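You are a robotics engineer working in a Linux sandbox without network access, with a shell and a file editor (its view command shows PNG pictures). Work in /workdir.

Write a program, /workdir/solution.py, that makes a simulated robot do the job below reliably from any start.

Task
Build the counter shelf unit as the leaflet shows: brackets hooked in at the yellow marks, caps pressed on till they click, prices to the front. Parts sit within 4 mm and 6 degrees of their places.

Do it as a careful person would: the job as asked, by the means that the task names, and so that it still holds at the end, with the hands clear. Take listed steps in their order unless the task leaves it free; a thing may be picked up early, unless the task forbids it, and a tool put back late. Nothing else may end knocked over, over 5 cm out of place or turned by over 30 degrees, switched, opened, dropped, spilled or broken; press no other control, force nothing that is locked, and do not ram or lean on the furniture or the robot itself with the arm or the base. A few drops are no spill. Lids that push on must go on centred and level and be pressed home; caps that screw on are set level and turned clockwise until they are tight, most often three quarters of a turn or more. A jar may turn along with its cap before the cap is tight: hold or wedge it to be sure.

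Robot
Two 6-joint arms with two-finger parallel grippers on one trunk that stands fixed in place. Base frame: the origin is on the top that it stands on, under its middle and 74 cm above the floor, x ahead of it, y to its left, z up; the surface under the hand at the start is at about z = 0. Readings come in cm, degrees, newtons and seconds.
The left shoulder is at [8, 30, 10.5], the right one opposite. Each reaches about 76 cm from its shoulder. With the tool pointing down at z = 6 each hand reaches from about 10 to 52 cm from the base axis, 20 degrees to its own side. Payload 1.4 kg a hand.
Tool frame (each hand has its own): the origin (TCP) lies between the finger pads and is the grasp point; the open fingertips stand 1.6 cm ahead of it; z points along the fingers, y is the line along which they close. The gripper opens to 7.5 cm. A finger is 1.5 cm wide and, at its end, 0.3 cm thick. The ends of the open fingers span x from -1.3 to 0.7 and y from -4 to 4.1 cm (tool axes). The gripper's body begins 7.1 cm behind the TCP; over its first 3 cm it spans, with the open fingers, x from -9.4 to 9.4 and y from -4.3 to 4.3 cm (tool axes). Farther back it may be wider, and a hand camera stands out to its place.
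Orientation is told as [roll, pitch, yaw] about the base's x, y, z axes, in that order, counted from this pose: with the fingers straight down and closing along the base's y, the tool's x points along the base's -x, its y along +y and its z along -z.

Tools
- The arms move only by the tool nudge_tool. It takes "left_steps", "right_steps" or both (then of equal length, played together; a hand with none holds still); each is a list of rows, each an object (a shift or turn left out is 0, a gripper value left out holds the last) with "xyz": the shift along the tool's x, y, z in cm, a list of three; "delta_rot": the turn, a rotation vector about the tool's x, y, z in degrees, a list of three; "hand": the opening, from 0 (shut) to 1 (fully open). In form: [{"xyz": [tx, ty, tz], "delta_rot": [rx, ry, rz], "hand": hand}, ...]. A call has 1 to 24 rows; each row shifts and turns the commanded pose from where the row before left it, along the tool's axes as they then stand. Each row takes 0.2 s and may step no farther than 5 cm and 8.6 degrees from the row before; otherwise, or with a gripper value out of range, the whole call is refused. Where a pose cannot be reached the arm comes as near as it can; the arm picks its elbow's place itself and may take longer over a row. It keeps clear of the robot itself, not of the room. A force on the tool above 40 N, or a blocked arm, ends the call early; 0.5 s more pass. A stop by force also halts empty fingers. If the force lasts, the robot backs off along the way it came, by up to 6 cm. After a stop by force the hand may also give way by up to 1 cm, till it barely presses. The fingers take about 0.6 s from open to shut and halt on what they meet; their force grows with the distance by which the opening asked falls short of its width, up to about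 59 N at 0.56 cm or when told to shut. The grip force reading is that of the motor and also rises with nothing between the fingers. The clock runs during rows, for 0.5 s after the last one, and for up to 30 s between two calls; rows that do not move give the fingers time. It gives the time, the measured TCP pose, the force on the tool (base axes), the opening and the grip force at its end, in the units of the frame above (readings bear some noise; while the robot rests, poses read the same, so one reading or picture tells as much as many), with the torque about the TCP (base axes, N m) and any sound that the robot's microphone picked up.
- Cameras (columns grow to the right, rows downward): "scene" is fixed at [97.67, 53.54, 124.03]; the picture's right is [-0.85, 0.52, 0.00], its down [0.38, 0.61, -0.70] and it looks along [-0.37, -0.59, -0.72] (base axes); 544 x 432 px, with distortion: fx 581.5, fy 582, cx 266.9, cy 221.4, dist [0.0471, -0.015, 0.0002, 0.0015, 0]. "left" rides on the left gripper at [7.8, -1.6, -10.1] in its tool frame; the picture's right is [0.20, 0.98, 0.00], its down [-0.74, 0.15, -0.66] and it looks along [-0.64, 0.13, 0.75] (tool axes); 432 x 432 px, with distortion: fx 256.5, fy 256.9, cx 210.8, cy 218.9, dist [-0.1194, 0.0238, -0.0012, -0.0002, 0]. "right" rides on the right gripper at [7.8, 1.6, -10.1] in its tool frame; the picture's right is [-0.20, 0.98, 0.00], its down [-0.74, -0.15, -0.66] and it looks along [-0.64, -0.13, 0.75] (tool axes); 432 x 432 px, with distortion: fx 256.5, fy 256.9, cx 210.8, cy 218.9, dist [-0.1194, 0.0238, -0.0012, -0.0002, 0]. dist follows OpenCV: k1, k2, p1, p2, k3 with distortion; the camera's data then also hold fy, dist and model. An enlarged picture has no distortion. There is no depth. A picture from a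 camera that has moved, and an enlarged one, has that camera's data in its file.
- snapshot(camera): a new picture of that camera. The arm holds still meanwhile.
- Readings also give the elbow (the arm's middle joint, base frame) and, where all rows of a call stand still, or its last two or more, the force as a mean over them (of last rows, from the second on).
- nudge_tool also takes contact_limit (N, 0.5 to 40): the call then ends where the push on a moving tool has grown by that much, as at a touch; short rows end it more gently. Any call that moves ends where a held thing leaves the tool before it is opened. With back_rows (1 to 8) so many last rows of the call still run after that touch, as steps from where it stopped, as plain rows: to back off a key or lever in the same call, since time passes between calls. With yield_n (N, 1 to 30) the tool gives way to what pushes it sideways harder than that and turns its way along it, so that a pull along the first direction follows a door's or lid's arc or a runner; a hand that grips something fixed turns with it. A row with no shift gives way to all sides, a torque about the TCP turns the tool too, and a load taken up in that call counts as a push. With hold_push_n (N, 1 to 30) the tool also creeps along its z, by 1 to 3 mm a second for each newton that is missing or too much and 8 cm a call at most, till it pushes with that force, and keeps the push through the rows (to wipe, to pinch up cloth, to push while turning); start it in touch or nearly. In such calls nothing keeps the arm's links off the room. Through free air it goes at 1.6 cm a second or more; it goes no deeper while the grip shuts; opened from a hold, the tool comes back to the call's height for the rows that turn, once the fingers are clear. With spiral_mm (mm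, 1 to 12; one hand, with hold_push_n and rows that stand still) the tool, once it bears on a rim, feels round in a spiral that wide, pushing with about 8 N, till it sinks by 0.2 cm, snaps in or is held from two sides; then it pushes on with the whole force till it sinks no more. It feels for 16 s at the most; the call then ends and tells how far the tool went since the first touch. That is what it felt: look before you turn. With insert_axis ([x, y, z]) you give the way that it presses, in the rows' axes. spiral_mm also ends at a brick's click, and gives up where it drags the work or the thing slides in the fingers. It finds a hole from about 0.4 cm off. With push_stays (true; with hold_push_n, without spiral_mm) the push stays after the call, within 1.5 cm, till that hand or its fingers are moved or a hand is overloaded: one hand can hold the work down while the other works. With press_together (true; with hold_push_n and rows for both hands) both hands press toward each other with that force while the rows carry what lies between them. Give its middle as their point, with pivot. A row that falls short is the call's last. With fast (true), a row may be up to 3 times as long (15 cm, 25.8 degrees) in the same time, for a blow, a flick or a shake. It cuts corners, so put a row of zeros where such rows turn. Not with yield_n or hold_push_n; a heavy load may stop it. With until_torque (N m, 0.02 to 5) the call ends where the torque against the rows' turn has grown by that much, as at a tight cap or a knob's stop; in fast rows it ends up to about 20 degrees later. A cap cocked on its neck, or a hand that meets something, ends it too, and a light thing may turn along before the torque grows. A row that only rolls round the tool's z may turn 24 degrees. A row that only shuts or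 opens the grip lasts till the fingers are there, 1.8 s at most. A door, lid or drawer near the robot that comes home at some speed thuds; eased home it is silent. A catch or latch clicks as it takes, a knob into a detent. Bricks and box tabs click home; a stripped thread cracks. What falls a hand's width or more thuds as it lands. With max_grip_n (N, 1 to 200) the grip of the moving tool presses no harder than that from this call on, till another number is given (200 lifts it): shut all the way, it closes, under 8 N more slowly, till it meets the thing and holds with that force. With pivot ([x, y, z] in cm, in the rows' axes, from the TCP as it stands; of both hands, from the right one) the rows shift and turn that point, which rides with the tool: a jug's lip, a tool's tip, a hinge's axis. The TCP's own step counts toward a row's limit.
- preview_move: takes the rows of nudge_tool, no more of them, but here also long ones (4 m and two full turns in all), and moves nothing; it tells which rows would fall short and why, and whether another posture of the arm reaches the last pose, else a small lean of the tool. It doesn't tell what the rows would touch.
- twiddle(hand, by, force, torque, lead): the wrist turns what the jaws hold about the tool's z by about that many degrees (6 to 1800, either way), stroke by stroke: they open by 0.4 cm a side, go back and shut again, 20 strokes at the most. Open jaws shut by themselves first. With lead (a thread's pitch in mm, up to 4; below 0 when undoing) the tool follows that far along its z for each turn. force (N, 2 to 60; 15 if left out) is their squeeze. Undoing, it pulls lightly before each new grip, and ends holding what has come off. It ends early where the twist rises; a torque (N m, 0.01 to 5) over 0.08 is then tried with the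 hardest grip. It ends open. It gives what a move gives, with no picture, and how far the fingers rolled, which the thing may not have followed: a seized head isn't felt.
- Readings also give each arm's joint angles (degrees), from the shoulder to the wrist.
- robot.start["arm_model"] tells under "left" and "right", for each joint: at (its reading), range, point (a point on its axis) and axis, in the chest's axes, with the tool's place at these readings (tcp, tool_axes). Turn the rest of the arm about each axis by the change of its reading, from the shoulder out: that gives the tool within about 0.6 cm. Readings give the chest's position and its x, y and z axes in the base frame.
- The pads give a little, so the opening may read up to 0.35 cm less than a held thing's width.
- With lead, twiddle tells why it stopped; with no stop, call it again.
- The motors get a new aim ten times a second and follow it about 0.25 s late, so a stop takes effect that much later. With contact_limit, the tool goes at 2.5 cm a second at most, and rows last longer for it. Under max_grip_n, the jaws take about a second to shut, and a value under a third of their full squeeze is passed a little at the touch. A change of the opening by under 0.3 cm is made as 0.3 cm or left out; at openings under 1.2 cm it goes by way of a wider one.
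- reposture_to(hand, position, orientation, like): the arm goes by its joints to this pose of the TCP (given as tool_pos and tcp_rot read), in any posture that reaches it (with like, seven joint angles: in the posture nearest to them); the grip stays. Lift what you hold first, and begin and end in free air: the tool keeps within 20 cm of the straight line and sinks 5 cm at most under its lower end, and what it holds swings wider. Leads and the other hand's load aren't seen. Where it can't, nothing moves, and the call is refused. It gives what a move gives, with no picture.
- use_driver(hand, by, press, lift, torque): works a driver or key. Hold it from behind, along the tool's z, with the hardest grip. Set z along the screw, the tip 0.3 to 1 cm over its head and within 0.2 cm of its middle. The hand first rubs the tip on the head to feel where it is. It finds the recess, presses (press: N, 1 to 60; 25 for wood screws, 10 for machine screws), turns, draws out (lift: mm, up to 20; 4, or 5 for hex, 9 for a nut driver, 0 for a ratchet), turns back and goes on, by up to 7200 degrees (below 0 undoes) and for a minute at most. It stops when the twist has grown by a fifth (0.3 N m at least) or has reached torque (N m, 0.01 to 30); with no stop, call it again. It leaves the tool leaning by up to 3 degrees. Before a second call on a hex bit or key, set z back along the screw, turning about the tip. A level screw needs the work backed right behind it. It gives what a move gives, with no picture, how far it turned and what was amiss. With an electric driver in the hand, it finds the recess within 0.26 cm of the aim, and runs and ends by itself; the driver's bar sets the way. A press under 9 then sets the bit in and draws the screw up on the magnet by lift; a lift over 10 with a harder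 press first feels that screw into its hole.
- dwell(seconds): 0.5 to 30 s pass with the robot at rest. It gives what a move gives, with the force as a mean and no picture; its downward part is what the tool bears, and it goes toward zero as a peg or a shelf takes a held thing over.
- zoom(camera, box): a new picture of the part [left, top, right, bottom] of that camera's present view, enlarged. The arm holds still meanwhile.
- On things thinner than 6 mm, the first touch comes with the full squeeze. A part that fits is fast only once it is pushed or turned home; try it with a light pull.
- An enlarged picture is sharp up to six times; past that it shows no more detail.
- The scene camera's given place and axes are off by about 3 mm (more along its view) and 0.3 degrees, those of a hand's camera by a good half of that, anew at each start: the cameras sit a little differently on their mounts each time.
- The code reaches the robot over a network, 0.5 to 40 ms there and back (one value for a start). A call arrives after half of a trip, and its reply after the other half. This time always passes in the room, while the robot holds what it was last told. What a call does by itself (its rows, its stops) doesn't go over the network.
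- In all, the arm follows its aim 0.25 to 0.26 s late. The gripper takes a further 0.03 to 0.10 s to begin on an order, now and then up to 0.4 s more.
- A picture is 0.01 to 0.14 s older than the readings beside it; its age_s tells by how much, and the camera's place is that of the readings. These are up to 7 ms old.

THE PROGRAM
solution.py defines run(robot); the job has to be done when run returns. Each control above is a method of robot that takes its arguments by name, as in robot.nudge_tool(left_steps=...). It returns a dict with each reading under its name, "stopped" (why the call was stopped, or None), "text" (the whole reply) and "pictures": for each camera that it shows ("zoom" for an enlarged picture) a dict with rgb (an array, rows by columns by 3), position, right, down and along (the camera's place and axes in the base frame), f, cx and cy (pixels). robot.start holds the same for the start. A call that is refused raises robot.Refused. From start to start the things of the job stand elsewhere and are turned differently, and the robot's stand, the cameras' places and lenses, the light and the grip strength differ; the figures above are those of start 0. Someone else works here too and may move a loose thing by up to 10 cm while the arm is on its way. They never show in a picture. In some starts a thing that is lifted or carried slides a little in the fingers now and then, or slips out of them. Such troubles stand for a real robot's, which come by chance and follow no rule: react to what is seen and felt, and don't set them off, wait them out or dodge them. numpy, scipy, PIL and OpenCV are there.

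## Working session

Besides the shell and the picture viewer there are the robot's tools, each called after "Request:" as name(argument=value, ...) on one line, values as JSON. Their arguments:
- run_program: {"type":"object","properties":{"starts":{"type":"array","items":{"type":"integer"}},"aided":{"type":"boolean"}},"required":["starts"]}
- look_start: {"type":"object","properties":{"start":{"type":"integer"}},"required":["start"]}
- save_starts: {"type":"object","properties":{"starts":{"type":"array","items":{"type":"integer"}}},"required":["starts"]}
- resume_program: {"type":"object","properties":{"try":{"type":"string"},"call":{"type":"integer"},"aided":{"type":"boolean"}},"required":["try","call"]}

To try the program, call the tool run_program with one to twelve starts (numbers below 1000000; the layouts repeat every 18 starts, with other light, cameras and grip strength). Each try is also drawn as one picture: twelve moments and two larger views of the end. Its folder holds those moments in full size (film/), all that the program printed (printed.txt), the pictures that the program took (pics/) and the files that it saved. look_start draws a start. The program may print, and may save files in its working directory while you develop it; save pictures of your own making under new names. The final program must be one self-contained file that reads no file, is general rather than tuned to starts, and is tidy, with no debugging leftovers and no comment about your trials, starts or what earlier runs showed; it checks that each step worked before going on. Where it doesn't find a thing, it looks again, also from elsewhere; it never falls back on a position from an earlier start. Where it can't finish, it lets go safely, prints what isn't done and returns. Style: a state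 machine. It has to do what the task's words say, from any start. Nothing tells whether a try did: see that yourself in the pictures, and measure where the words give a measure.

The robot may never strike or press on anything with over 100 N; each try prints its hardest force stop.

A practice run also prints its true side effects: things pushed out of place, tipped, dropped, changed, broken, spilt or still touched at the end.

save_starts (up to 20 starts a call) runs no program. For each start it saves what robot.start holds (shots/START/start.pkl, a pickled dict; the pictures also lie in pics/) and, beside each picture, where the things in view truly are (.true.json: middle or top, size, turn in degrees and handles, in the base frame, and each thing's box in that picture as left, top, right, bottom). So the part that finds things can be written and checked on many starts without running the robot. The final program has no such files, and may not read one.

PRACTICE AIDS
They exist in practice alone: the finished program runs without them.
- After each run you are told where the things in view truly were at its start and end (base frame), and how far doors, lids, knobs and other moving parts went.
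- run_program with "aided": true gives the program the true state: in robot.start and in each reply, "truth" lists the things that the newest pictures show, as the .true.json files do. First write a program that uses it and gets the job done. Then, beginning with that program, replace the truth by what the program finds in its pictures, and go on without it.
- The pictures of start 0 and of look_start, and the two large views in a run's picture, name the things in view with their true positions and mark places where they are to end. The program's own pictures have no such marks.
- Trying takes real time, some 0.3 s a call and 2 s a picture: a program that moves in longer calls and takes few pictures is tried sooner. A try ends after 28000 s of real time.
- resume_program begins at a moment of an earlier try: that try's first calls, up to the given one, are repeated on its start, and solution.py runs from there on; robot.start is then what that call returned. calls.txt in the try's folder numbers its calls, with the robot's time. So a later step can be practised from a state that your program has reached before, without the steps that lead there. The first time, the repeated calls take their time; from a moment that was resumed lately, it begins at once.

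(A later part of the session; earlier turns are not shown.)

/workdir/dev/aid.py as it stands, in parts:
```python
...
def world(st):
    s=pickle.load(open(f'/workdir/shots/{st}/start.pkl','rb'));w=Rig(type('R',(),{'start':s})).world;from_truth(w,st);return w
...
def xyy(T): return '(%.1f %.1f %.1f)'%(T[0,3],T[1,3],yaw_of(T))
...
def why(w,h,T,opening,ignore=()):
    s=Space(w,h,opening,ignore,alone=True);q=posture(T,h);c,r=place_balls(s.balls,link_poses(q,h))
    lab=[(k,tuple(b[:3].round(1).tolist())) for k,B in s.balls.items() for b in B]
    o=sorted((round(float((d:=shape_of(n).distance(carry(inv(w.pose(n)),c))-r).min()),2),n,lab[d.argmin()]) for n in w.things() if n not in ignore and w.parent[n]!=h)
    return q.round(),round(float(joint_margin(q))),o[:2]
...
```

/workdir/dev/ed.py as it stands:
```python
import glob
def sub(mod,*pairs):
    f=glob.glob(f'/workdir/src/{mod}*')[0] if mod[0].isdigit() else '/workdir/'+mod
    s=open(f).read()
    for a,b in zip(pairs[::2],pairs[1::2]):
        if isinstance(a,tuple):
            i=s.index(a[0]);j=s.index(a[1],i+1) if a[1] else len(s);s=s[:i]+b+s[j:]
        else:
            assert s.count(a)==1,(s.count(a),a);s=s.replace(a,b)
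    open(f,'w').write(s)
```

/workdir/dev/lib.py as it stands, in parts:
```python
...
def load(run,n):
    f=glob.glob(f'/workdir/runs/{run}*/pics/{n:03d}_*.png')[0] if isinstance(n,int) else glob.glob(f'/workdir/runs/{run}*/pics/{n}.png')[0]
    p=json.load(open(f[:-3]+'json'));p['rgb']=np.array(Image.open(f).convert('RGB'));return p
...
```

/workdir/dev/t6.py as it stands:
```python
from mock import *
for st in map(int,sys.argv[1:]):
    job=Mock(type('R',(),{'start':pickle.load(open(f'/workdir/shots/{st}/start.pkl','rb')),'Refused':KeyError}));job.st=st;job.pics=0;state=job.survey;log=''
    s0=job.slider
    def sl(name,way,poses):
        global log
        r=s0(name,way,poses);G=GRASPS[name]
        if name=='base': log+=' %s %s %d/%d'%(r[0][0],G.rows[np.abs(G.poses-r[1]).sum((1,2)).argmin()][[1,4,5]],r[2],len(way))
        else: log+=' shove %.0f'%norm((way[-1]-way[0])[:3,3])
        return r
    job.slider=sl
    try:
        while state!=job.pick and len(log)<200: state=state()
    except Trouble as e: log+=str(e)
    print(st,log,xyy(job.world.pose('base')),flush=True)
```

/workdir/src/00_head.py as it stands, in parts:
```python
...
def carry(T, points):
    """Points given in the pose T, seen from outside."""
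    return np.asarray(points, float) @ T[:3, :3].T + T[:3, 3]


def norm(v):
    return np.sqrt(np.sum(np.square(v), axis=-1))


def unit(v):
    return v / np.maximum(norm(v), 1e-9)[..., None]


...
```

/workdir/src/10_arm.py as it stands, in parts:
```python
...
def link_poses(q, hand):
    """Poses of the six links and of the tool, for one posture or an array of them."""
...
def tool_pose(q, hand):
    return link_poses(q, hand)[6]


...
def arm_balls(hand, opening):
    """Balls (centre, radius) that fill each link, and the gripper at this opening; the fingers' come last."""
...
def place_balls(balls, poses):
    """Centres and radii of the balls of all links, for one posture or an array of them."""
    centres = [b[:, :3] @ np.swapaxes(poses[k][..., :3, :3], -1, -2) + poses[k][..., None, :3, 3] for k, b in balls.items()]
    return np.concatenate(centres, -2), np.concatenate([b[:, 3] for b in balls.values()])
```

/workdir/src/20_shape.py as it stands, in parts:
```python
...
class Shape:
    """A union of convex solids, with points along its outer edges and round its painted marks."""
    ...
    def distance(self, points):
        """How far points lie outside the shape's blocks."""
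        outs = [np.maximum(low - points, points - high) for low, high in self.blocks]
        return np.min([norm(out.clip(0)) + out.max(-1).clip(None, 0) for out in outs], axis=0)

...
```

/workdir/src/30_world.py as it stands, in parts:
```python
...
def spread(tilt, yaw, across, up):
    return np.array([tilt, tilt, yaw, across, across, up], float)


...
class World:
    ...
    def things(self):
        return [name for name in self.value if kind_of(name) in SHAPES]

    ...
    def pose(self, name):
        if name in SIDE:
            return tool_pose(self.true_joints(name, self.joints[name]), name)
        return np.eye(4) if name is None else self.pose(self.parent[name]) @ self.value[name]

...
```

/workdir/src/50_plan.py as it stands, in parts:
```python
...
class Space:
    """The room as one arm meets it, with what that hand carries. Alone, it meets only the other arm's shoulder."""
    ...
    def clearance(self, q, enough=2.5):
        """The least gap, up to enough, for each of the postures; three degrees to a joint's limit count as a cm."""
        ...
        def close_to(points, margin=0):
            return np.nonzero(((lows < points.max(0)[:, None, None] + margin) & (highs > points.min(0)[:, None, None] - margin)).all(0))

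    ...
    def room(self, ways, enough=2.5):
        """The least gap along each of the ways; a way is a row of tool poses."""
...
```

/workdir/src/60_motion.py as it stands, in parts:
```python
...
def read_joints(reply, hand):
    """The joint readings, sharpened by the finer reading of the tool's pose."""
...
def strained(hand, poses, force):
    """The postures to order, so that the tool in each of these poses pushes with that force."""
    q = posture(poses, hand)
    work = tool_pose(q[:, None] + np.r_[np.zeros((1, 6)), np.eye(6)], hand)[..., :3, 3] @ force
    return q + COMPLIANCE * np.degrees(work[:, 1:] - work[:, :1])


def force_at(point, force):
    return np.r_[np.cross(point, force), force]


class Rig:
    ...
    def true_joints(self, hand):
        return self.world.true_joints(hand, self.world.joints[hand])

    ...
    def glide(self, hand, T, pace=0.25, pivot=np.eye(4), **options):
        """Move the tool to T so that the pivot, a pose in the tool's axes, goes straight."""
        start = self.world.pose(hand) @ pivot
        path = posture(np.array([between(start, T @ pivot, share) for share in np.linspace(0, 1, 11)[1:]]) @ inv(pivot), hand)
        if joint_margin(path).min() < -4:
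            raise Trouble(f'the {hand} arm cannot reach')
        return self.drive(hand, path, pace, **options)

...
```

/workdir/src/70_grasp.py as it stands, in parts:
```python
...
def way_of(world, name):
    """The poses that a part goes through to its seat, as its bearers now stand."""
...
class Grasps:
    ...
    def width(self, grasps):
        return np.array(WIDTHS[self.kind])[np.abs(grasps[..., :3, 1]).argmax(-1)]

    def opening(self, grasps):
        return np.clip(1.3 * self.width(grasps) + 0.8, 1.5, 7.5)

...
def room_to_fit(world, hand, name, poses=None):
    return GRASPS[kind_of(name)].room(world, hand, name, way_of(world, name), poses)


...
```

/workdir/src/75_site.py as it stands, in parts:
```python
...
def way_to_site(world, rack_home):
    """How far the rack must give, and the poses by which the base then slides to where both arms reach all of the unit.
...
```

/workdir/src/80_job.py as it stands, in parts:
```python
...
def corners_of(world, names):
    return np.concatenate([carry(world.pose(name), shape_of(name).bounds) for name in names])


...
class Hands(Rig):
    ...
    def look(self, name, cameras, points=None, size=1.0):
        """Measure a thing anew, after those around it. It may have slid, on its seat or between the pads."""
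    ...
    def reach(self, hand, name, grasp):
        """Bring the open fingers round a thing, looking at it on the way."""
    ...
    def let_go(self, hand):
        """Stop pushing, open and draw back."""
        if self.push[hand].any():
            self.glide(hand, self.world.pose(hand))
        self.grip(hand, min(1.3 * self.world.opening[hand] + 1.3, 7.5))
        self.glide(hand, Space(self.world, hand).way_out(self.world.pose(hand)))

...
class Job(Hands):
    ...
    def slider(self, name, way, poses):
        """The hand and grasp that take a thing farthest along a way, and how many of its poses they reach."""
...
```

```bash
cd /workdir && ./lg | grep -v 'settle' | tail -n +7
```

```text
   gl 58 reach r err -0.19 -0.05 -0.00 | -0.04 0.12 0.09 F [ 1.  1. -1.] 
  grip 59 right 4.51 54.1
   gl 60 slide r err -0.28 -0.55 -0.00 | -1.14 1.45 1.33 F [  4. -10.  -5.] [-6.7 11.1 10.9]
   gl 61 slide r err -0.25 -0.38 0.00 | -0.56 1.40 1.64 F [  4. -11.  -2.] [-4.5 12.5 11. ]
   gl 62 slide r err -0.25 -0.39 0.03 | -0.63 1.29 0.83 F [  3. -12.  -1.] [-0.4 13.7 11. ]
   gl 63 slide r err -0.33 -0.20 0.13 | -0.18 1.10 1.06 F [  0. -13.  -5.] [ 0.6 14.4 11. ]
   gl 64 slide r err -0.38 -0.16 0.18 | 0.06 1.18 0.78 F [  1. -12.  -4.] [ 0.8 14.4 11. ]
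   gl 65 slide r err -0.28 0.02 0.25 | 0.67 1.09 0.77 F [  0. -12.  -4.] [ 1.5 14.6 11. ]
   gl 66 slide r err -0.48 0.05 0.32 | 0.78 1.64 0.81 F [  4. -12.  -4.] [-2.4 14.3 11. ]
   gl 67 slide r err -0.15 -0.03 0.38 | 0.40 1.18 0.58 F [ -0. -11.  -4.] [ 2.3 14.1 11. ]
   gl 68 slide r err -0.35 0.01 0.43 | 1.16 1.46 0.83 F [ -0. -12.  -6.] [ 0.3 14.2 11. ]
   gl 69 slide r err -0.31 0.25 0.49 | 1.64 1.33 0.71 F [  1. -12.  -5.] [ 1.3 14.  11. ]
   gl 70 slide r err -0.29 0.26 0.55 | 1.51 1.26 0.74 F [ -0. -12.  -4.] [ 1.3 13.5 11. ]
   gl 71 let_go r err 0.00 -0.32 0.05 | -0.90 0.13 0.03 F [2. 4. 2.] 
   gl 73 let_go r err -0.12 0.32 -0.29 | 1.18 -0.34 0.03 F [-1.  1. -0.] 
  see 75 base 0.98 moved 0.36 0.41 0.10 -0.42 -0.78 0.09
== 75 move_base ['upright 1'] t123
  reach left base [ -6.24   8.     3.7    0.   270.    50.  ] [-74.  -9. 144.  -4.  11.   9.]
  see 82 base 0.97 moved -0.36 -0.50 0.07 0.01 0.00 -0.03
  see 85 base 0.97 moved 0.04 -0.26 0.09 -0.06 0.07 -0.04
   gl 86 reach l err -0.07 0.21 -0.08 | -0.05 0.02 -0.23 F [-1. -0.  1.] 
  grip 87 left 4.49 54.1
   gl 88 slide l err -0.00 0.16 -0.05 | 0.01 -0.29 0.36 F [ -2. -10.  -1.] [ 0.8 13.  10.9]
   gl 89 slide l err -0.09 0.16 -0.04 | -0.30 -0.29 -0.59 F [-0. -8. -1.] [-0.3 12.7 11. ]
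   gl 90 slide l err -0.11 0.07 0.01 | -0.37 -0.17 -0.54 F [  1. -13.  -2.] [-1.8 12.4 11. ]
  ! 91 None ["left hand out of reach, approached as far as the arm can: row 2 (row 2: the arm would meet the robot's body; short by 0.4 cm and 1.0 degrees)"]
FAILED [('move_base', 181), ('slide', 99), ('glide', 31), ('glide', 130), ('drive', 121), ('play', 96), ('send', 85)] Trouble('the left arm stopped: out of reach')
```

```bash
cd /workdir && ./sol "resume=('021_start12',50),first=test,stop=lambda j,s:True" "
import re
def test(job):
    w=job.world;h='left';D=[];rng=np.random.default_rng(0)
    while len(D)<90:
        q=rng.uniform(LOW+2,HIGH-2);q[0]=rng.uniform(-100,40);q[2]=rng.uniform(120,174)
        if joint_margin(q)<1 or tool_pose(q,h)[2,3]<0: continue
        a=q.copy();a[1:]=(0,100,0,0,0)
        Q=np.r_[np.linspace(job.order[h],a,5),a+(q-a)*np.linspace(0,1,21)[1:,None]**.6]
        if joint_margin(Q).min()<1: continue
        c,r=place_balls(arm_balls(h,1.3),link_poses(q,h))
        if (norm(c[21:]-(6,30,9))-r[21:]).min()>3 and rng.random()<.95: continue
        P=tool_pose(Q,h);rows=[unscrew(inv(a)@b).tolist() for a,b in zip(P,P[1:])]
        r=job.robot.robot.preview_move(left_steps=[{'delta_rot':s[:3],'xyz':s[3:]} for s in rows])
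        D.append((Q,r['text']))
    pickle.dump(D,open('self.pkl','wb'))
"
cat > dev/t7.py <<'E'
from aid import *
import re,sys
D=pickle.load(open(sorted(glob.glob('/workdir/runs/*/self.pkl'))[-1],'rb'));h='left';B=arm_balls(h,1.3);lab=np.concatenate([[k]*len(b) for k,b in B.items()])
def gaps(q):
    c,r=place_balls(B,link_poses(q,h));col=np.c_[np.full(12,6.),np.full(12,30.),np.linspace(0,10.5,12)]
    g=cdist(c,col).min(1)-r;u=(cdist(c,c[:10])-r[:10]).min(1)-r
    return [g[lab==k].min() for k in (2,3,4,6)]+[u[lab==k].min() for k in (3,4,6)]
F=[];K=[]
for Q,t in D:
    m=re.search(r'row (\d+): ([^;]*); short by ([\d.]+) cm',t)
    if not m: K.append(np.min([gaps(q) for q in Q],0));continue
    k=int(m[1]);step=norm((tool_pose(Q[k],h)-tool_pose(Q[k-1],h))[:3,3]);q=Q[k]+(Q[k-1]-Q[k])*min(float(m[3])/step,1)
    if 'meet' in m[2]: F.append((m[2][-12:],q.round().astype(int),np.round(gaps(q),1)))
F.sort(key=lambda f:f[2][:4].min())
for f in F[::2]: print(*f)
print(len(K),np.min(K,0))
E
```

```text
(no output)
```

Request:
resume_program(try="021_start12", call=50, aided=true)

```text
start 12: the program ran to its end; ended at 92 s after 90 calls; force stops 0; side effects: none; picture: runs/029_start12/film.png
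truly, at the start (base frame, cm): shelf unit base middle [22.8, -36.5, 2.6], turned 90.0 degrees; slotted upright middle [33.5, -1.8, 13.9], turned 90.0 degrees; slotted upright middle [23.5, -1.8, 13.9], turned 90.0 degrees; back panel middle [31.5, -18.9, 3.9], turned 180.0 degrees; back panel middle [31.5, -15.6, 3.9], turned 180.0 degrees; back panel middle [31.5, -12.3, 3.9], turned 180.0 degrees; shelf bracket middle [40.9, -48.2, 3.5], turned 90.0 degrees; shelf bracket middle [40.9, -44.0, 3.5], turned 90.0 degrees; small shelf middle [31.5, -71.7, 2.3], turned 180.0 degrees; price rail middle [31.5, -9.0, 1.7], turned -180.0 degrees; shelf bracket middle [40.9, -39.8, 3.5], turned 90.0 degrees; shelf bracket middle [40.9, -35.6, 3.5], turned 90.0 degrees; small shelf middle [31.5, -59.3, 2.3], turned -180.0 degrees; price rail middle [31.5, -5.8, 1.7], turned -180.0 degrees; post cap middle [42.9, -30.0, 1.3], turned 90.0 degrees; post cap middle [38.9, -25.5, 1.3], turned 90.0 degrees
truly, at the end (base frame, cm): shelf unit base middle [22.8, -36.5, 2.6], turned 90.0 degrees; slotted upright middle [44.8, -1.2, 13.9], turned 94.0 degrees; slotted upright middle [34.9, -2.0, 13.9], turned 94.0 degrees; back panel middle [44.1, -18.5, 3.9], turned -176.0 degrees; back panel middle [43.8, -15.2, 3.9], turned -176.0 degrees; back panel middle [43.6, -11.9, 3.9], turned -176.0 degrees; shelf bracket middle [40.9, -48.2, 3.5], turned 90.0 degrees; shelf bracket middle [40.9, -44.0, 3.5], turned 90.0 degrees; small shelf middle [31.5, -71.7, 2.3], turned 180.0 degrees; price rail middle [43.4, -8.6, 1.7], turned -176.0 degrees; shelf bracket middle [40.9, -39.8, 3.5], turned 90.0 degrees; shelf bracket middle [40.9, -35.6, 3.5], turned 90.0 degrees; small shelf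 middle [31.5, -59.3, 2.3], turned -180.0 degrees; price rail middle [43.1, -5.4, 1.7], turned -176.0 degrees; post cap middle [42.9, -30.0, 1.3], turned 90.0 degrees; post cap middle [38.9, -25.5, 1.3], turned 90.0 degrees
```

```bash
cd /workdir/dev && python t7.py
```

```text
robot's body [  0  48 146  47 -54 -42] [18.1 14.5 10.   0.  11.4  9.   3.1]
robot's body [-63  50 141  63   6  43] [20.2 15.   7.9  0.3 12.7  7.3  2.6]
robot's body [  3  64 149  58 -40 -86] [14.2  8.4  3.8  1.6  9.9  5.4  2.9]
robot's body [-39  54 144  31  10  18] [18.3 16.5 11.1  1.9 13.1 12.6  3.1]
robot's body [  2  95 132  78 -46 -68] [16.  10.3  5.9  2.3 14.5  9.8  4.3]
robot's body [ 13  45 140  42  31  28] [21.1 19.2 13.1  4.1 13.8 12.3  2. ]
robot's body [-17  47 139  47 -13   7] [21.1 18.3 11.4  5.  13.7 11.4  0.2]
robot's body [-17  20 144  41 -44  -2] [20.2 19.  15.8  5.3 12.4 10.8  0. ]
robot's body [ -4  22 149  57 -25  37] [18.2 15.7  9.1  5.8  9.8  4.9  1.8]
robot's body [ 29 -19 151  61  22 -20] [17.  15.2  9.9  6.   9.   3.3 -0.2]
robot's body [ 17 -65 156  78 -79 -83] [13.6 10.1  7.1  6.1  4.4  1.8 -0.1]
robot's body [ 38 -64 164  51 -26  46] [10.5  8.9  6.5  6.4  3.6  0.3  0.7]
robot's body [ 38 -14 142  45 -14  17] [20.3 19.3 17.1  6.6 12.9 10.5  0.3]
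robot's body [-20   1 139  55 -56 -30] [21.7 20.5 17.4  6.7 13.4 10.8  0.6]
robot's body [-47 -41 141  47 -46 -12] [20.1 19.3 17.5  6.9 13.4 11.4  0.4]
robot's body [-82 -18 138  49 -13  -5] [21.6 20.9 18.   7.  14.  11.5  0.5]
robot's body [-81 -14 140  44 -24  -3] [21.2 20.4 18.4  7.2 13.7 11.9  0.6]
robot's body [ 15  49 138  45   7  37] [21.4 19.  12.1  7.3 14.2 12.4  4.3]
robot's body [-44  -4 149  63 -16  83] [18.2 16.3 10.2  7.4  9.9  3.7  1.6]
robot's body [-41 -47 159  45  67  64] [13.  11.6 10.   7.5  6.   3.8  3.1]
robot's body [-65  25 134  61   4  26] [23.8 22.6 15.7  7.6 14.6 10.5  2.2]
robot's body [-40  41 132  47 -15 -12] [24.5 23.2 16.9  8.6 15.7 14.7  4.3]
robot's body [-56  15 140  30   6  12] [21.7 21.2 20.1  8.9 14.2 14.2  4.3]
robot's body [-64 -12 148  54  10 -69] [18.5 16.9 12.6 10.  10.6  6.   3.9]
robot's body [-61   3 150  53  45 -63] [17.8 16.1 12.2 10.1  9.6  6.   5. ]
robot's body [-81  20 131  49 -41 -32] [24.8 24.4 21.4 11.8 16.  15.4  7. ]
robot's body [-94   6 133  21 -22   8] [23.9 24.6 25.2 16.3 16.7 18.6 10.3]
robot's body [-88  20 139 -51  28 -69] [22.2 24.7 29.  32.2 16.6 21.3 25.8]
robot's body [-71  -5 133  21  61  58] [23.7 24.6 25.2 23.9 16.7 18.8 17.7]
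robot's body [-100    0  105    7   -4   -5] [26.1 35.2 37.6 34.3 20.5 24.9 27.8]
30 [ 7.33  7.48  8.33  5.62  2.5   1.87 -0.34]
```

```bash
cd /workdir && python - <<'E'
import sys;sys.path.insert(0,'dev')
from ed import sub
sub('80',"Space(world, hand, ignore=set(world.things()) - {'pole'}, alone=True, floor=-10)","Space(world, hand, 6, set(world.things()) - {'pole'}, alone=True, floor=-10)")
E
cd dev; (timeout 200 python t6.py 3 & timeout 200 python t6.py 12 ; wait); cd ..; ./sol "resume=('028_start12',75)"
```

```text
3  shove 12 r [-11.5 270.   40. ] 6/21 l [ 11.5 270.   50. ] 15/16 l [  8. 270.  50.] 2/2 (14.5 0.0 -0.0)
12  shove 12 r [-11.5 270.   20. ] 4/19 l [ 11.5 270.   50. ] 15/16 l [  8. 270.  50.] 2/2 (14.5 0.0 -0.0)
```

Request:
resume_program(try="028_start12", call=75, aided=true)

```text
start 12: the program ran to its end; ended at 155 s after 19 calls; force stops 0; side effects: su base is still touched; picture: runs/030_start12/film.png
truly, at the start (base frame, cm): shelf unit base middle [22.8, -36.5, 2.6], turned 90.0 degrees; slotted upright middle [33.5, -1.8, 13.9], turned 90.0 degrees; slotted upright middle [23.5, -1.8, 13.9], turned 90.0 degrees; back panel middle [31.5, -18.9, 3.9], turned 180.0 degrees; back panel middle [31.5, -15.6, 3.9], turned 180.0 degrees; back panel middle [31.5, -12.3, 3.9], turned 180.0 degrees; shelf bracket middle [40.9, -48.2, 3.5], turned 90.0 degrees; shelf bracket middle [40.9, -44.0, 3.5], turned 90.0 degrees; small shelf middle [31.5, -71.7, 2.3], turned 180.0 degrees; price rail middle [31.5, -9.0, 1.7], turned -180.0 degrees; shelf bracket middle [40.9, -39.8, 3.5], turned 90.0 degrees; shelf bracket middle [40.9, -35.6, 3.5], turned 90.0 degrees; small shelf middle [31.5, -59.3, 2.3], turned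 -180.0 degrees; price rail middle [31.5, -5.8, 1.7], turned -180.0 degrees; post cap middle [42.9, -30.0, 1.3], turned 90.0 degrees; post cap middle [38.9, -25.5, 1.3], turned 90.0 degrees
truly, at the end (base frame, cm): shelf unit base middle [18.9, -5.2, 2.6], turned 89.0 degrees; slotted upright middle [44.8, -1.2, 13.9], turned 94.0 degrees; slotted upright middle [34.9, -2.0, 13.9], turned 94.0 degrees; back panel middle [44.1, -18.5, 3.9], turned -176.0 degrees; back panel middle [43.8, -15.2, 3.9], turned -176.0 degrees; back panel middle [43.6, -11.9, 3.9], turned -176.0 degrees; shelf bracket middle [40.9, -48.2, 3.5], turned 90.0 degrees; shelf bracket middle [40.9, -44.0, 3.5], turned 90.0 degrees; small shelf middle [31.5, -71.7, 2.3], turned 180.0 degrees; price rail middle [43.4, -8.6, 1.7], turned -176.0 degrees; shelf bracket middle [40.9, -39.8, 3.5], turned 90.0 degrees; shelf bracket middle [40.9, -35.6, 3.5], turned 90.0 degrees; small shelf middle [31.5, -59.3, 2.3], turned -180.0 degrees; price rail middle [43.1, -5.4, 1.7], turned -176.0 degrees; post cap middle [42.9, -30.0, 1.3], turned 90.0 degrees; post cap middle [38.9, -25.5, 1.3], turned 90.0 degrees
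```

```bash
cd /workdir && ./lg | grep -v 'settle' | tail -n +3 | head -120
```

```text
== 75 move_base ['upright 1'] t123
  reach left base [ -6.24   8.     3.7    0.   270.    50.  ] [-74.  -9. 144.  -4.  11.   9.]
  see 82 base 0.96 moved -0.39 -0.42 0.07 0.01 0.00 -0.03
  see 87 base 0.96 moved -0.01 -0.20 0.24 -0.02 0.01 -0.03
   gl 88 reach l err -0.05 0.17 -0.06 | -0.05 -0.04 0.05 F [0. 0. 0.] 
  grip 89 left 4.49 54.1
   gl 90 slide l err 0.01 -0.04 -0.04 | -0.05 -0.24 0.03 F [ -0. -11.   1.] [ 0.5 13.  10.8]
   gl 91 slide l err -0.08 0.03 -0.02 | -0.11 -0.24 -0.44 F [-3. -9. -2.] [-0.1 13.  11. ]
   gl 92 slide l err -0.07 -0.14 0.01 | -0.30 -0.01 -0.78 F [  1. -12.  -2.] [-2.1 12.9 11. ]
  ! 93 None ["left hand out of reach, approached as far as the arm can: row 2 (row 2: the arm would meet the robot's body; short by 0.9 cm and 2.0 degrees)"]
FAILED [('move_base', 181), ('slide', 99), ('glide', 31), ('glide', 130), ('drive', 121), ('play', 96), ('send', 85)] Trouble('the left arm stopped: out of reach')
```

```bash
cd /workdir/dev && cat > t7.py <<'E'
from aid import *
d,name,n=pickle.load(open(glob.glob('/workdir/runs/030*/c75*')[0],'rb'));w=d['world']
way=[w.pose('base')]+way_to_site(w,d['rack_home'])[1];print([xyy(T) for T in way])
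forces=13*unit(np.diff([T[:3,3] for T in way],axis=0))+11*UP;G=GRASPS['base'];hand='left'
P=G.poses[[np.abs(G.rows[:,[1,4,5]]-(8,270,50)).sum(1).argmin()]]
B=arm_balls(hand,4.5);lab=np.concatenate([[k]*len(b) for k,b in B.items()])
for T,f in zip(way,[forces[0],*forces]):
    o=strained(hand,T@P,f)[0];o=2*o-w.true_joints(hand,o)+d['sag'][hand]
    c,r=place_balls(B,link_poses(o,hand));g=norm(c-(6,30,10))-r;u=(cdist(c,c[:10])-r[:10]).min(1)-r
    print(o.round(),tool_pose(o,hand)[:3,3],why(w,hand,tool_pose(o,hand),4.5,set(w.things())-{'pole'})[2],np.round([g[lab==k].min() for k in (2,3,4,6)]+[u[lab==k].min() for k in (3,4,6)],1))
print(d['sag'],w.value['left error'])
E
python t7.py
```

```text
['(19.4 -12.4 1.7)', '(19.5 -10.4 1.7)', '(19.5 -8.2 1.7)', '(19.0 -5.9 1.7)', '(17.5 -3.7 0.0)', '(16.0 -2.2 0.0)', '(14.5 0.0 0.0)']
[-76. -11. 142.  -2.   7.   8.] [13.25 -4.61  6.34] [(4.62, 'pole', (6, (-0.4, -3.4, -7.6)))] [21.  21.9 23.8 20.2 15.  17.2 13.7]
[-75. -15. 146.  -2.   7.   9.] [13.39 -2.65  6.06] [(4.7, 'pole', (6, (-4.4, -3.8, -5.9)))] [19.3 20.  21.9 18.4 13.5 15.3 12. ]
[-73. -21. 150.  -0.   9.  10.] [13.42 -0.62  6.2 ] [(4.76, 'pole', (6, (-2.4, -3.8, -5.8)))] [17.8 18.4 20.1 16.5 11.9 13.5 10.1]
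[-73. -27. 153.   4.  12.  10.] [11.95  1.67  5.93] [(3.6, 'pole', (6, (-4.4, -3.8, -5.9)))] [16.2 16.6 18.  14.1 10.1 11.4  7.7]
[-74. -36. 157.   9.  17.  10.] [9.2  3.8  6.22] [(1.63, 'pole', (6, (0.3, -2.4, 1.3)))] [14.6 14.8 15.8 11.6  8.4  9.3  5.3]
[-79. -43. 158.  12.  16.   7.] [7.1  4.83 6.97] [(1.31, 'pole', (6, (-1.4, -2.7, -0.5)))] [13.7 13.7 14.6 10.3  7.5  8.1  4. ]
[-82. -53. 161.  20.  11.   5.] [6.25 7.47 6.71] [(1.89, 'pole', (6, (0.3, -2.4, 1.3)))] [12.6 12.2 12.6  7.8  6.2  6.2  1.6]
{'right': array([ 0.19, -0.13,  0.29, -0.27,  0.18,  0.24]), 'left': array([-0.26, -0.22, -0.07, -0.03, -0.33,  0.12])} [ 2.32 -0.77  1.42  1.39  3.07  0.96  0.1   0.06  0.57  0.23  0.16  0.24  0.21  0.09]
```

```bash
cd /workdir/dev && cat > t7.py <<'E'
from aid import *
import sys
for x in map(float,sys.argv[1:]):
    w=world(12);w.value['rack']=w.pose('rack')@at(12);w.value['base']=at(x,0);out=[]
    for name in STEPS:
        out.append(name[0]+name[-1]+' '+'/'.join('%.1f(%d)'%((r:=room_to_fit(w,h,name)[0]).max(),(r>.5).sum()) for h in SIDE))
        w.value[name],w.parent[name]=way_of(w,name)[-1],None
    print(x,'; '.join(out),flush=True)
E
(python t7.py 14.5 19.5 & python t7.py 17 22; wait)
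```

```text
14.5 u1 2.5(2)/2.5(16); u2 2.5(6)/2.5(5); p1 0.5(0)/0.5(0); p2 1.3(6)/1.3(6); p3 2.5(59)/2.5(59); c1 1.7(6)/1.7(6); c2 1.7(6)/1.7(6); b1 2.3(12)/1.9(5); b2 2.4(2)/2.3(12); s1 2.5(104)/2.5(108); r1 1.5(96)/1.5(96); b3 2.5(5)/2.5(9); b4 1.8(2)/2.5(5); s2 2.5(56)/2.5(60); r2 1.5(47)/1.5(47)
17.0 u1 2.5(5)/2.5(16); u2 2.5(6)/2.5(8); p1 0.5(0)/0.5(0); p2 1.3(6)/1.3(6); p3 2.5(59)/2.5(59); c1 1.7(6)/1.7(8); c2 1.7(8)/1.7(6); b1 2.3(10)/1.8(6); b2 2.3(1)/2.3(10); s1 2.5(101)/2.5(105); r1 1.5(95)/1.5(95); b3 2.5(8)/2.5(7); b4 1.5(1)/2.5(8); s2 2.5(51)/2.5(55); r2 1.5(44)/1.5(44)
19.5 u1 2.5(16)/2.5(16); u2 2.5(7)/2.5(16); p1 0.5(0)/0.5(0); p2 1.3(6)/1.3(6); p3 2.5(58)/2.5(58); c1 1.7(6)/1.7(7); c2 1.7(7)/1.7(6); b1 2.3(6)/2.1(6); b2 2.3(1)/2.3(6); s1 2.5(101)/2.5(105); r1 1.5(94)/1.5(94); b3 2.5(8)/2.5(6); b4 1.2(1)/2.5(8); s2 2.5(52)/2.5(56); r2 1.5(44)/1.5(44)
22.0 u1 2.5(27)/2.5(16); u2 2.5(7)/2.5(25); p1 0.5(0)/0.5(0); p2 1.3(6)/1.3(6); p3 2.5(57)/2.5(57); c1 1.7(6)/1.7(6); c2 1.7(6)/1.7(6); b1 1.8(3)/1.5(6); b2 1.7(1)/1.8(3); s1 2.5(101)/2.5(105); r1 1.5(93)/1.5(93); b3 2.5(10)/2.5(6); b4 0.9(1)/2.5(10); s2 2.5(51)/2.5(55); r2 1.5(43)/1.5(43)
```

```bash
cd /workdir && python - <<'E'
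import sys;sys.path.insert(0,'dev')
from ed import sub
sub('75',"def way_to_site(world, rack_home):","def way_to_site(world):",
('    """How far the rack must give',"    start, rack"),'    """How far the rack must give, and the poses by which the base then slides to its site."""\n',
("    ends = [k for k","    for margin"),"    goal = (len(yaws) - 1, np.abs(xs - SITE[0, 3]).argmin(), len(ys) - 1)\n",
"def ground_gap","SITE = at(20)  # midway between the arms, where both reach all of the unit\n\n\ndef ground_gap",
"np.arange(13.5, max(","np.arange(19.5, max(")
sub('80',"shift, _ = way_to_site(world, self.rack_home)","shift, _ = way_to_site(world)",
("        way = [world.pose('base')] + way_to_site","        hand, grasp, count = self.slider('base'"),'''        if norm(corners_of(world, ['base']) - carry(SITE, SHAPES['base'].bounds)).max() < 2:
            return self.back_up
        way = [world.pose('base')] + way_to_site(world)[1]
''',"    def pick(self):",'''    def back_up(self):
        """With a finger of each hand on its ridge, push the base back till the rack will have room near its old place."""
        world, grasps = self.world, GRASPS['base']
        site = at(max(carry(self.rack_home, SHAPES['rack'].bounds)[:, 0].min() - SHAPES['base'].high[0] + 2.5, 14.2))
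        if (corners_of(world, ['base']) - carry(site, SHAPES['base'].bounds))[:, 0].max() < 0.7:
            return self.pick
        ways, drags = {}, dict.fromkeys(SIDE, 7.0)
        for hand in SIDE:
            poses = grasps.poses[grasps.rows[:, 1] * SIDE[hand] > 10]
            grasp = poses[np.argmax(grasps.room(world, hand, 'base', [world.pose('base'), at(-4) @ site], poses)[0] - poses[:, 2, 2])]
            self.reach(hand, 'base', grasp)
            ways[hand] = world.pose(hand), (site @ grasp - world.pose(hand))[0, 3] - (world.opening[hand] - grasps.width(grasp)) / 2
        for share, hand in itertools.product(np.r_[0.2:1:0.16, 1, 1, 1], SIDE):
            goal = at(share * ways[hand][1]) @ ways[hand][0]
            self.glide(hand, goal, push=force_at((goal @ PAD)[:3, 3], (-drags[hand], 0, 0)))
            drags[hand] = np.clip(drags[hand] + 1.5 * (world.pose(hand) - goal)[0, 3], 0, 15)
        world.put('base', at(y=world.pose('base')[1, 3]) @ site, spread(0, 2, 0.5, 0))
        for hand in SIDE:
            self.let_go(hand)
        self.look('base', [hand, 'scene'])
        return self.back_up

    def pick(self):''')
E
cd dev; (timeout 200 python t6.py 3 1 & timeout 200 python t6.py 12 9; wait); cd ..; ./sol "resume=('028_start12',75)"
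```

```text
12  shove 12 r [ 11.5  90.  -10. ] 16/18 l [  8. 270.  50.] 4/4 (14.2 0.0 0.0)
3  shove 12 r [-11.5 270.   40. ] 5/20 l [ 11.5 270.   60. ] 16/16 (14.2 0.0 0.0)
9  shove 6 l [  8. 270.  50.] 15/15 (18.0 0.0 0.0)
1  shove 5 r [11.5 90.  10. ] 10/26 r [  8.  90. -10.] 17/17 (20.0 -0.0 -0.0)
```

Request:
resume_program(try="028_start12", call=75, aided=true)

```text
start 12: the program ran to its end; ended at 159 s after 22 calls; force stops 0; side effects: su base is still touched; picture: runs/031_start12/film.png
truly, at the start (base frame, cm): shelf unit base middle [22.8, -36.5, 2.6], turned 90.0 degrees; slotted upright middle [33.5, -1.8, 13.9], turned 90.0 degrees; slotted upright middle [23.5, -1.8, 13.9], turned 90.0 degrees; back panel middle [31.5, -18.9, 3.9], turned 180.0 degrees; back panel middle [31.5, -15.6, 3.9], turned 180.0 degrees; back panel middle [31.5, -12.3, 3.9], turned 180.0 degrees; shelf bracket middle [40.9, -48.2, 3.5], turned 90.0 degrees; shelf bracket middle [40.9, -44.0, 3.5], turned 90.0 degrees; small shelf middle [31.5, -71.7, 2.3], turned 180.0 degrees; price rail middle [31.5, -9.0, 1.7], turned -180.0 degrees; shelf bracket middle [40.9, -39.8, 3.5], turned 90.0 degrees; shelf bracket middle [40.9, -35.6, 3.5], turned 90.0 degrees; small shelf middle [31.5, -59.3, 2.3], turned -180.0 degrees; price rail middle [31.5, -5.8, 1.7], turned -180.0 degrees; post cap middle [42.9, -30.0, 1.3], turned 90.0 degrees; post cap middle [38.9, -25.5, 1.3], turned 90.0 degrees
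truly, at the end (base frame, cm): shelf unit base middle [19.7, -3.5, 2.6], turned 88.0 degrees; slotted upright middle [44.8, -1.2, 13.9], turned 94.0 degrees; slotted upright middle [34.9, -2.0, 13.9], turned 94.0 degrees; back panel middle [44.1, -18.5, 3.9], turned -176.0 degrees; back panel middle [43.8, -15.2, 3.9], turned -176.0 degrees; back panel middle [43.6, -11.9, 3.9], turned -176.0 degrees; shelf bracket middle [40.9, -48.2, 3.5], turned 90.0 degrees; shelf bracket middle [40.9, -44.0, 3.5], turned 90.0 degrees; small shelf middle [31.5, -71.7, 2.3], turned 180.0 degrees; price rail middle [43.4, -8.6, 1.7], turned -176.0 degrees; shelf bracket middle [40.9, -39.8, 3.5], turned 90.0 degrees; shelf bracket middle [40.9, -35.6, 3.5], turned 90.0 degrees; small shelf middle [31.5, -59.3, 2.3], turned -180.0 degrees; price rail middle [43.1, -5.4, 1.7], turned -176.0 degrees; post cap middle [42.9, -30.0, 1.3], turned 90.0 degrees; post cap middle [38.9, -25.5, 1.3], turned 90.0 degrees
```

```bash
cd /workdir && ./lg | grep -v 'settle' | tail -n +8 | head -120
```

```text
  grip 91 left 4.49 54.2
   gl 92 slide l err 0.12 -0.09 -0.06 | 0.46 -0.52 0.10 F [ -3. -10.  -1.] [ 0.7 13.  10.9]
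   gl 93 slide l err 0.00 0.03 -0.06 | 0.06 -0.49 -0.68 F [-2. -9. -1.] [-0.8 13.1 11. ]
   gl 94 slide l err -0.03 -0.03 -0.07 | 0.34 -0.65 -0.55 F [ -0. -10.  -2.] [ 0.5 13.1 11. ]
   gl 95 slide l err -0.00 0.01 -0.05 | 0.62 -0.62 -0.87 F [ -2. -10.  -1.] [ 0.6 13.3 11. ]
  ! 96 None ["left hand out of reach, approached as far as the arm can: row 3 (row 3: the arm would meet the robot's body; short by 0.7 cm and 1.0 degrees)"]
FAILED [('move_base', 181), ('slide', 99), ('glide', 31), ('glide', 130), ('drive', 121), ('play', 96), ('send', 85)] Trouble('the left arm stopped: out of reach')
```

```bash
cd /workdir && cat > solution.py <<'E'
import sys;sys.path.insert(0,'/workdir/dev')
from har import *
import re
def run(robot):
    sys.stdout=open('log.txt','w',1)
    R=tool_pose(read_joints(robot.start,'left'),'left')[:3,:3];print(read_joints(robot.start,'left'),robot.start['left_tool_pos'])
    for k in range(2):
        for d in ((0,1,0),(-1,0,0),(.7,.7,0),(0,.7,.7),(0,0,-1),(0,0,1),(-.7,-.7,0),(-.7,0,.7)):
            r=robot.preview_move(left_steps=[{'xyz':(R.T@d).tolist()}]*20)
            print(d,re.findall(r'row \d+: [^)]*',r['text'])[:1])
        robot.nudge_tool(left_steps=[{'xyz':(R.T@(0,-.5,-.5)).tolist()}]+[{'hand':.8}]*4)
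E
```

```text
(no output)
```

Request:
resume_program(try="031_start12", call=95, aided=true)

```text
start 12: the program ran to its end; ended at 161 s after 18 calls; force stops 0; side effects: su base is still touched; picture: runs/032_start12/film.png
truly, at the start (base frame, cm): shelf unit base middle [22.8, -36.5, 2.6], turned 90.0 degrees; slotted upright middle [33.5, -1.8, 13.9], turned 90.0 degrees; slotted upright middle [23.5, -1.8, 13.9], turned 90.0 degrees; back panel middle [31.5, -18.9, 3.9], turned 180.0 degrees; back panel middle [31.5, -15.6, 3.9], turned 180.0 degrees; back panel middle [31.5, -12.3, 3.9], turned 180.0 degrees; shelf bracket middle [40.9, -48.2, 3.5], turned 90.0 degrees; shelf bracket middle [40.9, -44.0, 3.5], turned 90.0 degrees; small shelf middle [31.5, -71.7, 2.3], turned 180.0 degrees; price rail middle [31.5, -9.0, 1.7], turned -180.0 degrees; shelf bracket middle [40.9, -39.8, 3.5], turned 90.0 degrees; shelf bracket middle [40.9, -35.6, 3.5], turned 90.0 degrees; small shelf middle [31.5, -59.3, 2.3], turned -180.0 degrees; price rail middle [31.5, -5.8, 1.7], turned -180.0 degrees; post cap middle [42.9, -30.0, 1.3], turned 90.0 degrees; post cap middle [38.9, -25.5, 1.3], turned 90.0 degrees
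truly, at the end (base frame, cm): shelf unit base middle [19.6, -4.8, 2.6], turned 88.0 degrees; slotted upright middle [44.8, -1.2, 13.9], turned 94.0 degrees; slotted upright middle [34.9, -2.0, 13.9], turned 94.0 degrees; back panel middle [44.1, -18.5, 3.9], turned -176.0 degrees; back panel middle [43.8, -15.2, 3.9], turned -176.0 degrees; back panel middle [43.6, -11.9, 3.9], turned -176.0 degrees; shelf bracket middle [40.9, -48.2, 3.5], turned 90.0 degrees; shelf bracket middle [40.9, -44.0, 3.5], turned 90.0 degrees; small shelf middle [31.5, -71.7, 2.3], turned 180.0 degrees; price rail middle [43.4, -8.6, 1.7], turned -176.0 degrees; shelf bracket middle [40.9, -39.8, 3.5], turned 90.0 degrees; shelf bracket middle [40.9, -35.6, 3.5], turned 90.0 degrees; small shelf middle [31.5, -59.3, 2.3], turned -180.0 degrees; price rail middle [43.1, -5.4, 1.7], turned -176.0 degrees; post cap middle [42.9, -30.0, 1.3], turned 90.0 degrees; post cap middle [38.9, -25.5, 1.3], turned 90.0 degrees
```

```bash
cd /workdir && ./lg
```

```text
/workdir/runs/032_start12
[-69.71 -29.11 154.78   2.57  13.24  13.86] [13.32, 2.18, 6.05]
(0, 1, 0) ["row 2: the arm would meet the robot's body; short by 0.6 cm and 0.0 degrees; no clear posture reaches the last pose from here"]
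(-1, 0, 0) ["row 8: the arm would meet the robot's body; short by 0.5 cm and 0.0 degrees; no clear posture reaches the last pose from here"]
(0.7, 0.7, 0) []
(0, 0.7, 0.7) ["row 9: the arm would meet the robot's body; short by 0.7 cm and 0.0 degrees; another posture of the arm reaches the last pose"]
(0, 0, -1) ["row 15: the arm would meet the robot's body; short by 0.8 cm and 0.0 degrees; no clear posture reaches the last pose from here; it does with the tool turned by [10.0, 9.0, -7.0] degrees about the base axes"]
(0, 0, 1) []
(-0.7, -0.7, 0) ["row 11: the arm would meet the robot's body; short by 1.0 cm and 0.0 degrees; no clear posture reaches the last pose from here; it does with the tool turned by [23.0, -10.0, 17.0] degrees about the base
(-0.7, 0, 0.7) []
(0, 1, 0) ["row 3: the arm would meet the robot's body; short by 0.9 cm and 0.0 degrees; no clear posture reaches the last pose from here"]
(-1, 0, 0) ["row 7: the arm would meet the robot's body; short by 0.5 cm and 0.0 degrees; no clear posture reaches the last pose from here"]
(0.7, 0.7, 0) []
(0, 0.7, 0.7) ["row 10: the arm would meet the robot's body; short by 1.1 cm and 0.0 degrees; another posture of the arm reaches the last pose"]
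(0, 0, -1) ["row 15: the arm would meet the robot's body; short by 1.0 cm and 0.0 degrees; no clear posture reaches the last pose from here; it does with the tool turned by [10.0, 9.0, -7.0] degrees about the base axes"]
(0, 0, 1) []
(-0.7, -0.7, 0) ["row 10: the arm would meet the robot's body; short by 1.0 cm and 0.0 degrees; no clear posture reaches the last pose from here; it does with the tool turned by [23.0, -10.0, 17.0] degrees about the base
(-0.7, 0, 0.7) ["row 19: the arm would meet the robot's body; short by 1.0 cm and 0.0 degrees; no clear posture reaches the last pose from here"]
```

```bash
cd /workdir/dev && cat > t7.py <<'E'
from aid import *
import re,sys
D=pickle.load(open(sorted(glob.glob('/workdir/runs/*/self.pkl'))[-1],'rb'));h='left';B=arm_balls(h,1.3);lab=np.concatenate([[k]*len(b) for k,b in B.items()]);loc=np.concatenate(list(B.values()))
S=Shape([box((2.2,9.8),(20,40),(0,6.5))]);P=SHAPES['pole']
def gaps(q):
    c,r=place_balls(B,link_poses(q,h));m=lab>=3
    u=(cdist(c,c[:10])-r[:10]).min(1)-r;g=S.distance(c)-r;i=np.flatnonzero(m)[g[m].argmin()];j=np.flatnonzero(m)[u[m].argmin()]
    return np.round([g[m].min(),u[m].min(),(P.distance(c)-r)[m].min()],1),c[i].round(1),loc[i].round(1),loc[j].round(1)
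F=[];K=[]
for Q,t in D:
    m=re.search(r'row (\d+): ([^;]*); short by ([\d.]+) cm',t)
    if not m: K.append(np.min([gaps(q)[0] for q in Q],0));continue
    k=int(m[1]);step=norm((tool_pose(Q[k],h)-tool_pose(Q[k-1],h))[:3,3]);q=Q[k]+(Q[k-1]-Q[k])*min(float(m[3])/step,1)
    if 'meet' in m[2] and k>5: F.append(gaps(q))
F.sort(key=lambda f:f[0].min())
for f in F: 
    if f[0].min()>.8 or f[0].argmin()==0: print(*f)
print(len(F),len(K),np.min(K,0))
E
python t7.py
```

```text
[-3.6  2.9 16.9] [ 6.7 33.1  2.2] [-0.4  3.4 -7.6  1.4] [-0.4  3.4 -7.6  1.4]
[-3.4  1.5 13.3] [ 5.5 27.4  2.1] [-0.4  3.4 -7.6  1.4] [  8.4  -1.7 -10.9   1.6]
[-3.3  3.4 17.5] [ 7.5 33.9  1.9] [-0.4  3.4 -7.6  1.4] [-0.4  3.4 -7.6  1.4]
[-3.   4.3 18.3] [ 5.9 25.3  1.5] [  8.4  -1.7 -10.9   1.6] [  8.4  -1.7 -10.9   1.6]
[-2.9  3.1 21.9] [ 7.1 28.9  1.4] [  8.4  -1.7 -10.9   1.6] [  8.4  -1.7 -10.9   1.6]
[-2.9  2.6  8.4] [ 8.2 23.9  2.6] [-0.4 -3.4 -7.6  1.4] [  8.4  -1.7 -10.9   1.6]
[-2.5  3.5  5. ] [ 5.7 26.9  1. ] [  8.4  -1.7 -10.9   1.6] [  8.4  -1.7 -10.9   1.6]
[-2.   3.1 16.6] [ 9.3 29.   1.5] [  8.4  -1.7 -10.9   1.6] [  8.4  -1.7 -10.9   1.6]
[-1.9  2.3 15.5] [ 9.1 31.3  1.1] [-8.4  2.2 -6.3  1.2] [-8.4  3.4 -7.6  1.4]
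[-1.8  2.1 10.5] [ 9.3 29.5  2. ] [-3.  -3.4 -7.6  1.4] [-0.4 -3.4 -7.6  1.4]
[-1.2  1.5 20.3] [ 9.4 35.   1.2] [ 0.   1.4 -1.8  0.8] [-0.4  3.4 -7.6  1.4]
[-1.1  1.8 23.6] [ 9.3 38.3  0.8] [ 0.2 -1.1 -0.5  0.6] [-0.4 -3.4 -7.6  1.4]
[-1.   1.5 29.3] [ 9.9 39.7  5.2] [-3.7 -1.8 -3.6  1. ] [-3.  -3.4 -7.6  1.4]
[-0.9  2.2  4.9] [ 9.9 20.   1. ] [-0.2 -1.8 -3.6  1. ] [  8.4  -1.7 -10.9   1.6]
[-0.7  0.8  9.7] [10.1 20.   6.2] [-2.  -1.8 -3.6  1. ] [-0.4 -3.4 -7.6  1.4]
[-0.5  0.3 27.8] [ 8.5 39.6  7.2] [-0.4 -2.2 -5.6  1.2] [0.  0.  3.8 3.1]
[-0.4  5.   4.8] [ 9.1 19.   2.7] [-8.4  3.4 -7.6  1.4] [-3.   3.4 -7.6  1.4]
[-0.4  2.8  4.3] [10.2 19.3  5.7] [-6.4  2.2 -6.1  1.2] [-8.4  3.4 -7.6  1.4]
[-0.4  5.6 27.2] [10.7 39.2  2.9] [-0.4  3.4 -7.6  1.4] [-0.4  3.4 -7.6  1.4]
[-0.2  0.8  2.4] [ 9.4 22.5  7.8] [  8.4  -1.7 -10.9   1.6] [  8.4  -1.7 -10.9   1.6]
[-0.1  4.3 25.6] [11.3 37.1  3.2] [  8.4  -1.7 -10.9   1.6] [  8.4  -1.7 -10.9   1.6]
[-0.1  2.  20.2] [11.2 32.1  3.2] [  8.4  -1.7 -10.9   1.6] [  8.4  -1.7 -10.9   1.6]
[ 0.   1.7 26.1] [11.2 38.   6.1] [-5.7 -3.4 -7.6  1.4] [0.  0.  1.7 3.1]
[-0.   1.6 15. ] [11.1 22.8  6.4] [-8.4 -3.4 -7.6  1.4] [-5.7 -3.4 -7.6  1.4]
[ 0.   0.7 24.8] [10.9 38.3  4.2] [-0.2 -1.8 -3.6  1. ] [-0.4 -3.4 -7.6  1.4]
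[0.1 3.9 7.2] [ 9.7 19.3  7.8] [-0.4  3.4 -7.6  1.4] [-0.4  3.4 -7.6  1.4]
[0.2 3.9 5.9] [ 9.7 18.9  7.6] [-3.   3.4 -7.6  1.4] [-0.4  3.4 -7.6  1.4]
[ 0.3  4.3 15.7] [11.7 21.6  4. ] [  8.4  -1.7 -10.9   1.6] [  8.4  -1.7 -10.9   1.6]
[0.5 4.4 4.4] [ 7.7 18.4  7.3] [-0.4  3.4 -7.6  1.4] [-0.4  3.4 -7.6  1.4]
[ 0.5  3.1 19.2] [11.8 25.3  3.2] [  8.4  -1.7 -10.9   1.6] [  8.4  -1.7 -10.9   1.6]
[0.8 3.1 4.7] [12.2 23.4  4.1] [  8.4  -1.7 -10.9   1.6] [  3.9  -1.  -11.4   0.8]
[0.8 4.3 8.6] [12.1 21.6  4.3] [  8.4  -1.7 -10.9   1.6] [  8.4  -1.7 -10.9   1.6]
[1.1 2.9 7.6] [ 3.5 17.3  3.2] [  8.4  -1.7 -10.9   1.6] [-0.4  3.4 -7.6  1.4]
[ 1.3  3.9 10.2] [ 6.2 17.1  6.4] [  8.4  -1.7 -10.9   1.6] [-0.4  3.4 -7.6  1.4]
[1.8 7.  2.7] [ 5.6 16.7  3.9] [  8.4  -1.7 -10.9   1.6] [  8.4  -1.7 -10.9   1.6]
58 30 [-0.1 -0.3 -3.1]
```

```bash
cd /workdir && python - <<'E'
import sys;sys.path.insert(0,'dev')
from ed import sub
sub('25',"Shape([box((-3.8, 3.8), (-10, 10), (0, 0.5))]),","Shape([box((-3.8, 3.8), (-10, 10), (0, 0.5))], blocks=[box((-4.4, 4.4), (-11.3, 11.3), (0, 7))]),")
sub('20',"        self.planes = [np","        self.extent = box(*zip(np.min(self.blocks, (0, 1)), np.max(self.blocks, (0, 1))))\n        self.planes = [np")
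sub('50',"close_to(carry(T, shape.bounds))","close_to(carry(T, shape.extent))","gaps.min(1), own","gaps[:, 2:].min(1), own","radii[:1] + 5)","radii[:1] + 2)")
sub('80',"set(world.things()) - {'pole'}","self.kit()")
E
cd dev; (timeout 200 python t6.py 3 1 0 & timeout 200 python t6.py 12 9 4; wait); cd ..; ./sol "resume=('028_start12',75)"
```

```text
12  shove 12 r [-11.5 270.   40. ] 2/18no hand can slide the base (22.0 -35.6 -0.0)
3  shove 12 r [-11.5 270.   40. ] 4/20no hand can slide the base (20.0 -35.7 -0.0)
9  shove 6 r [  8.  90. -10.] 15/15 (18.0 -0.0 0.0)
4  shove 6 l [ 11.5 270.   50. ] 15/19 r [ -4.  90. -20.] 6/6 (18.0 -0.0 0.0)
1  shove 5 r [11.5 90.  10. ] 10/26 r [11.5 90.   0. ] 17/17 (20.0 -0.0 -0.0)
0  shove 8 r [  8.  90. -10.] 20/20 (20.0 -0.0 -0.0)
```

```bash
cd /workdir && python - <<'E'
import sys;sys.path.insert(0,'dev')
from ed import sub
sub('25',"box((-4.4, 4.4), (-11.3, 11.3), (0, 7))","box((-3.8, 3.8), (-11, 11), (0, 6.5))")
sub('80',"Space(world, hand, 6, self.kit(), alone=True, floor=-10)\n            room = np.array([GRASPS[name].room(world, hand, name, [T], poses)[0] for T in way])",
"Space(world, hand, 5, self.kit() + ['leaflet'], alone=True, floor=-10)\n            room = Space(world, hand, 5, [name], alone=True).room((np.array(way)[:, None] @ poses)[:, :, None])\n            room[0] = GRASPS[name].room(world, hand, name, way[:1], poses)[0]","(room > 0.6)","(room > 0.4)","body.clearance(q) > 0 ","body.clearance(q) > 0.2 ")
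E
cd dev; (timeout 200 python t6.py 3 5 & timeout 200 python t6.py 12 6 ; wait); cd ..; ./sol "resume=('028_start12',75)"
```

```text
3 no hand can slide the rack (22.8 -41.5 0.0)
12 no hand can slide the rack (22.8 -36.5 0.0)
5 no hand can slide the rack (22.8 -41.5 0.0)
6 no hand can slide the rack (23.8 -36.1 1.0)
```

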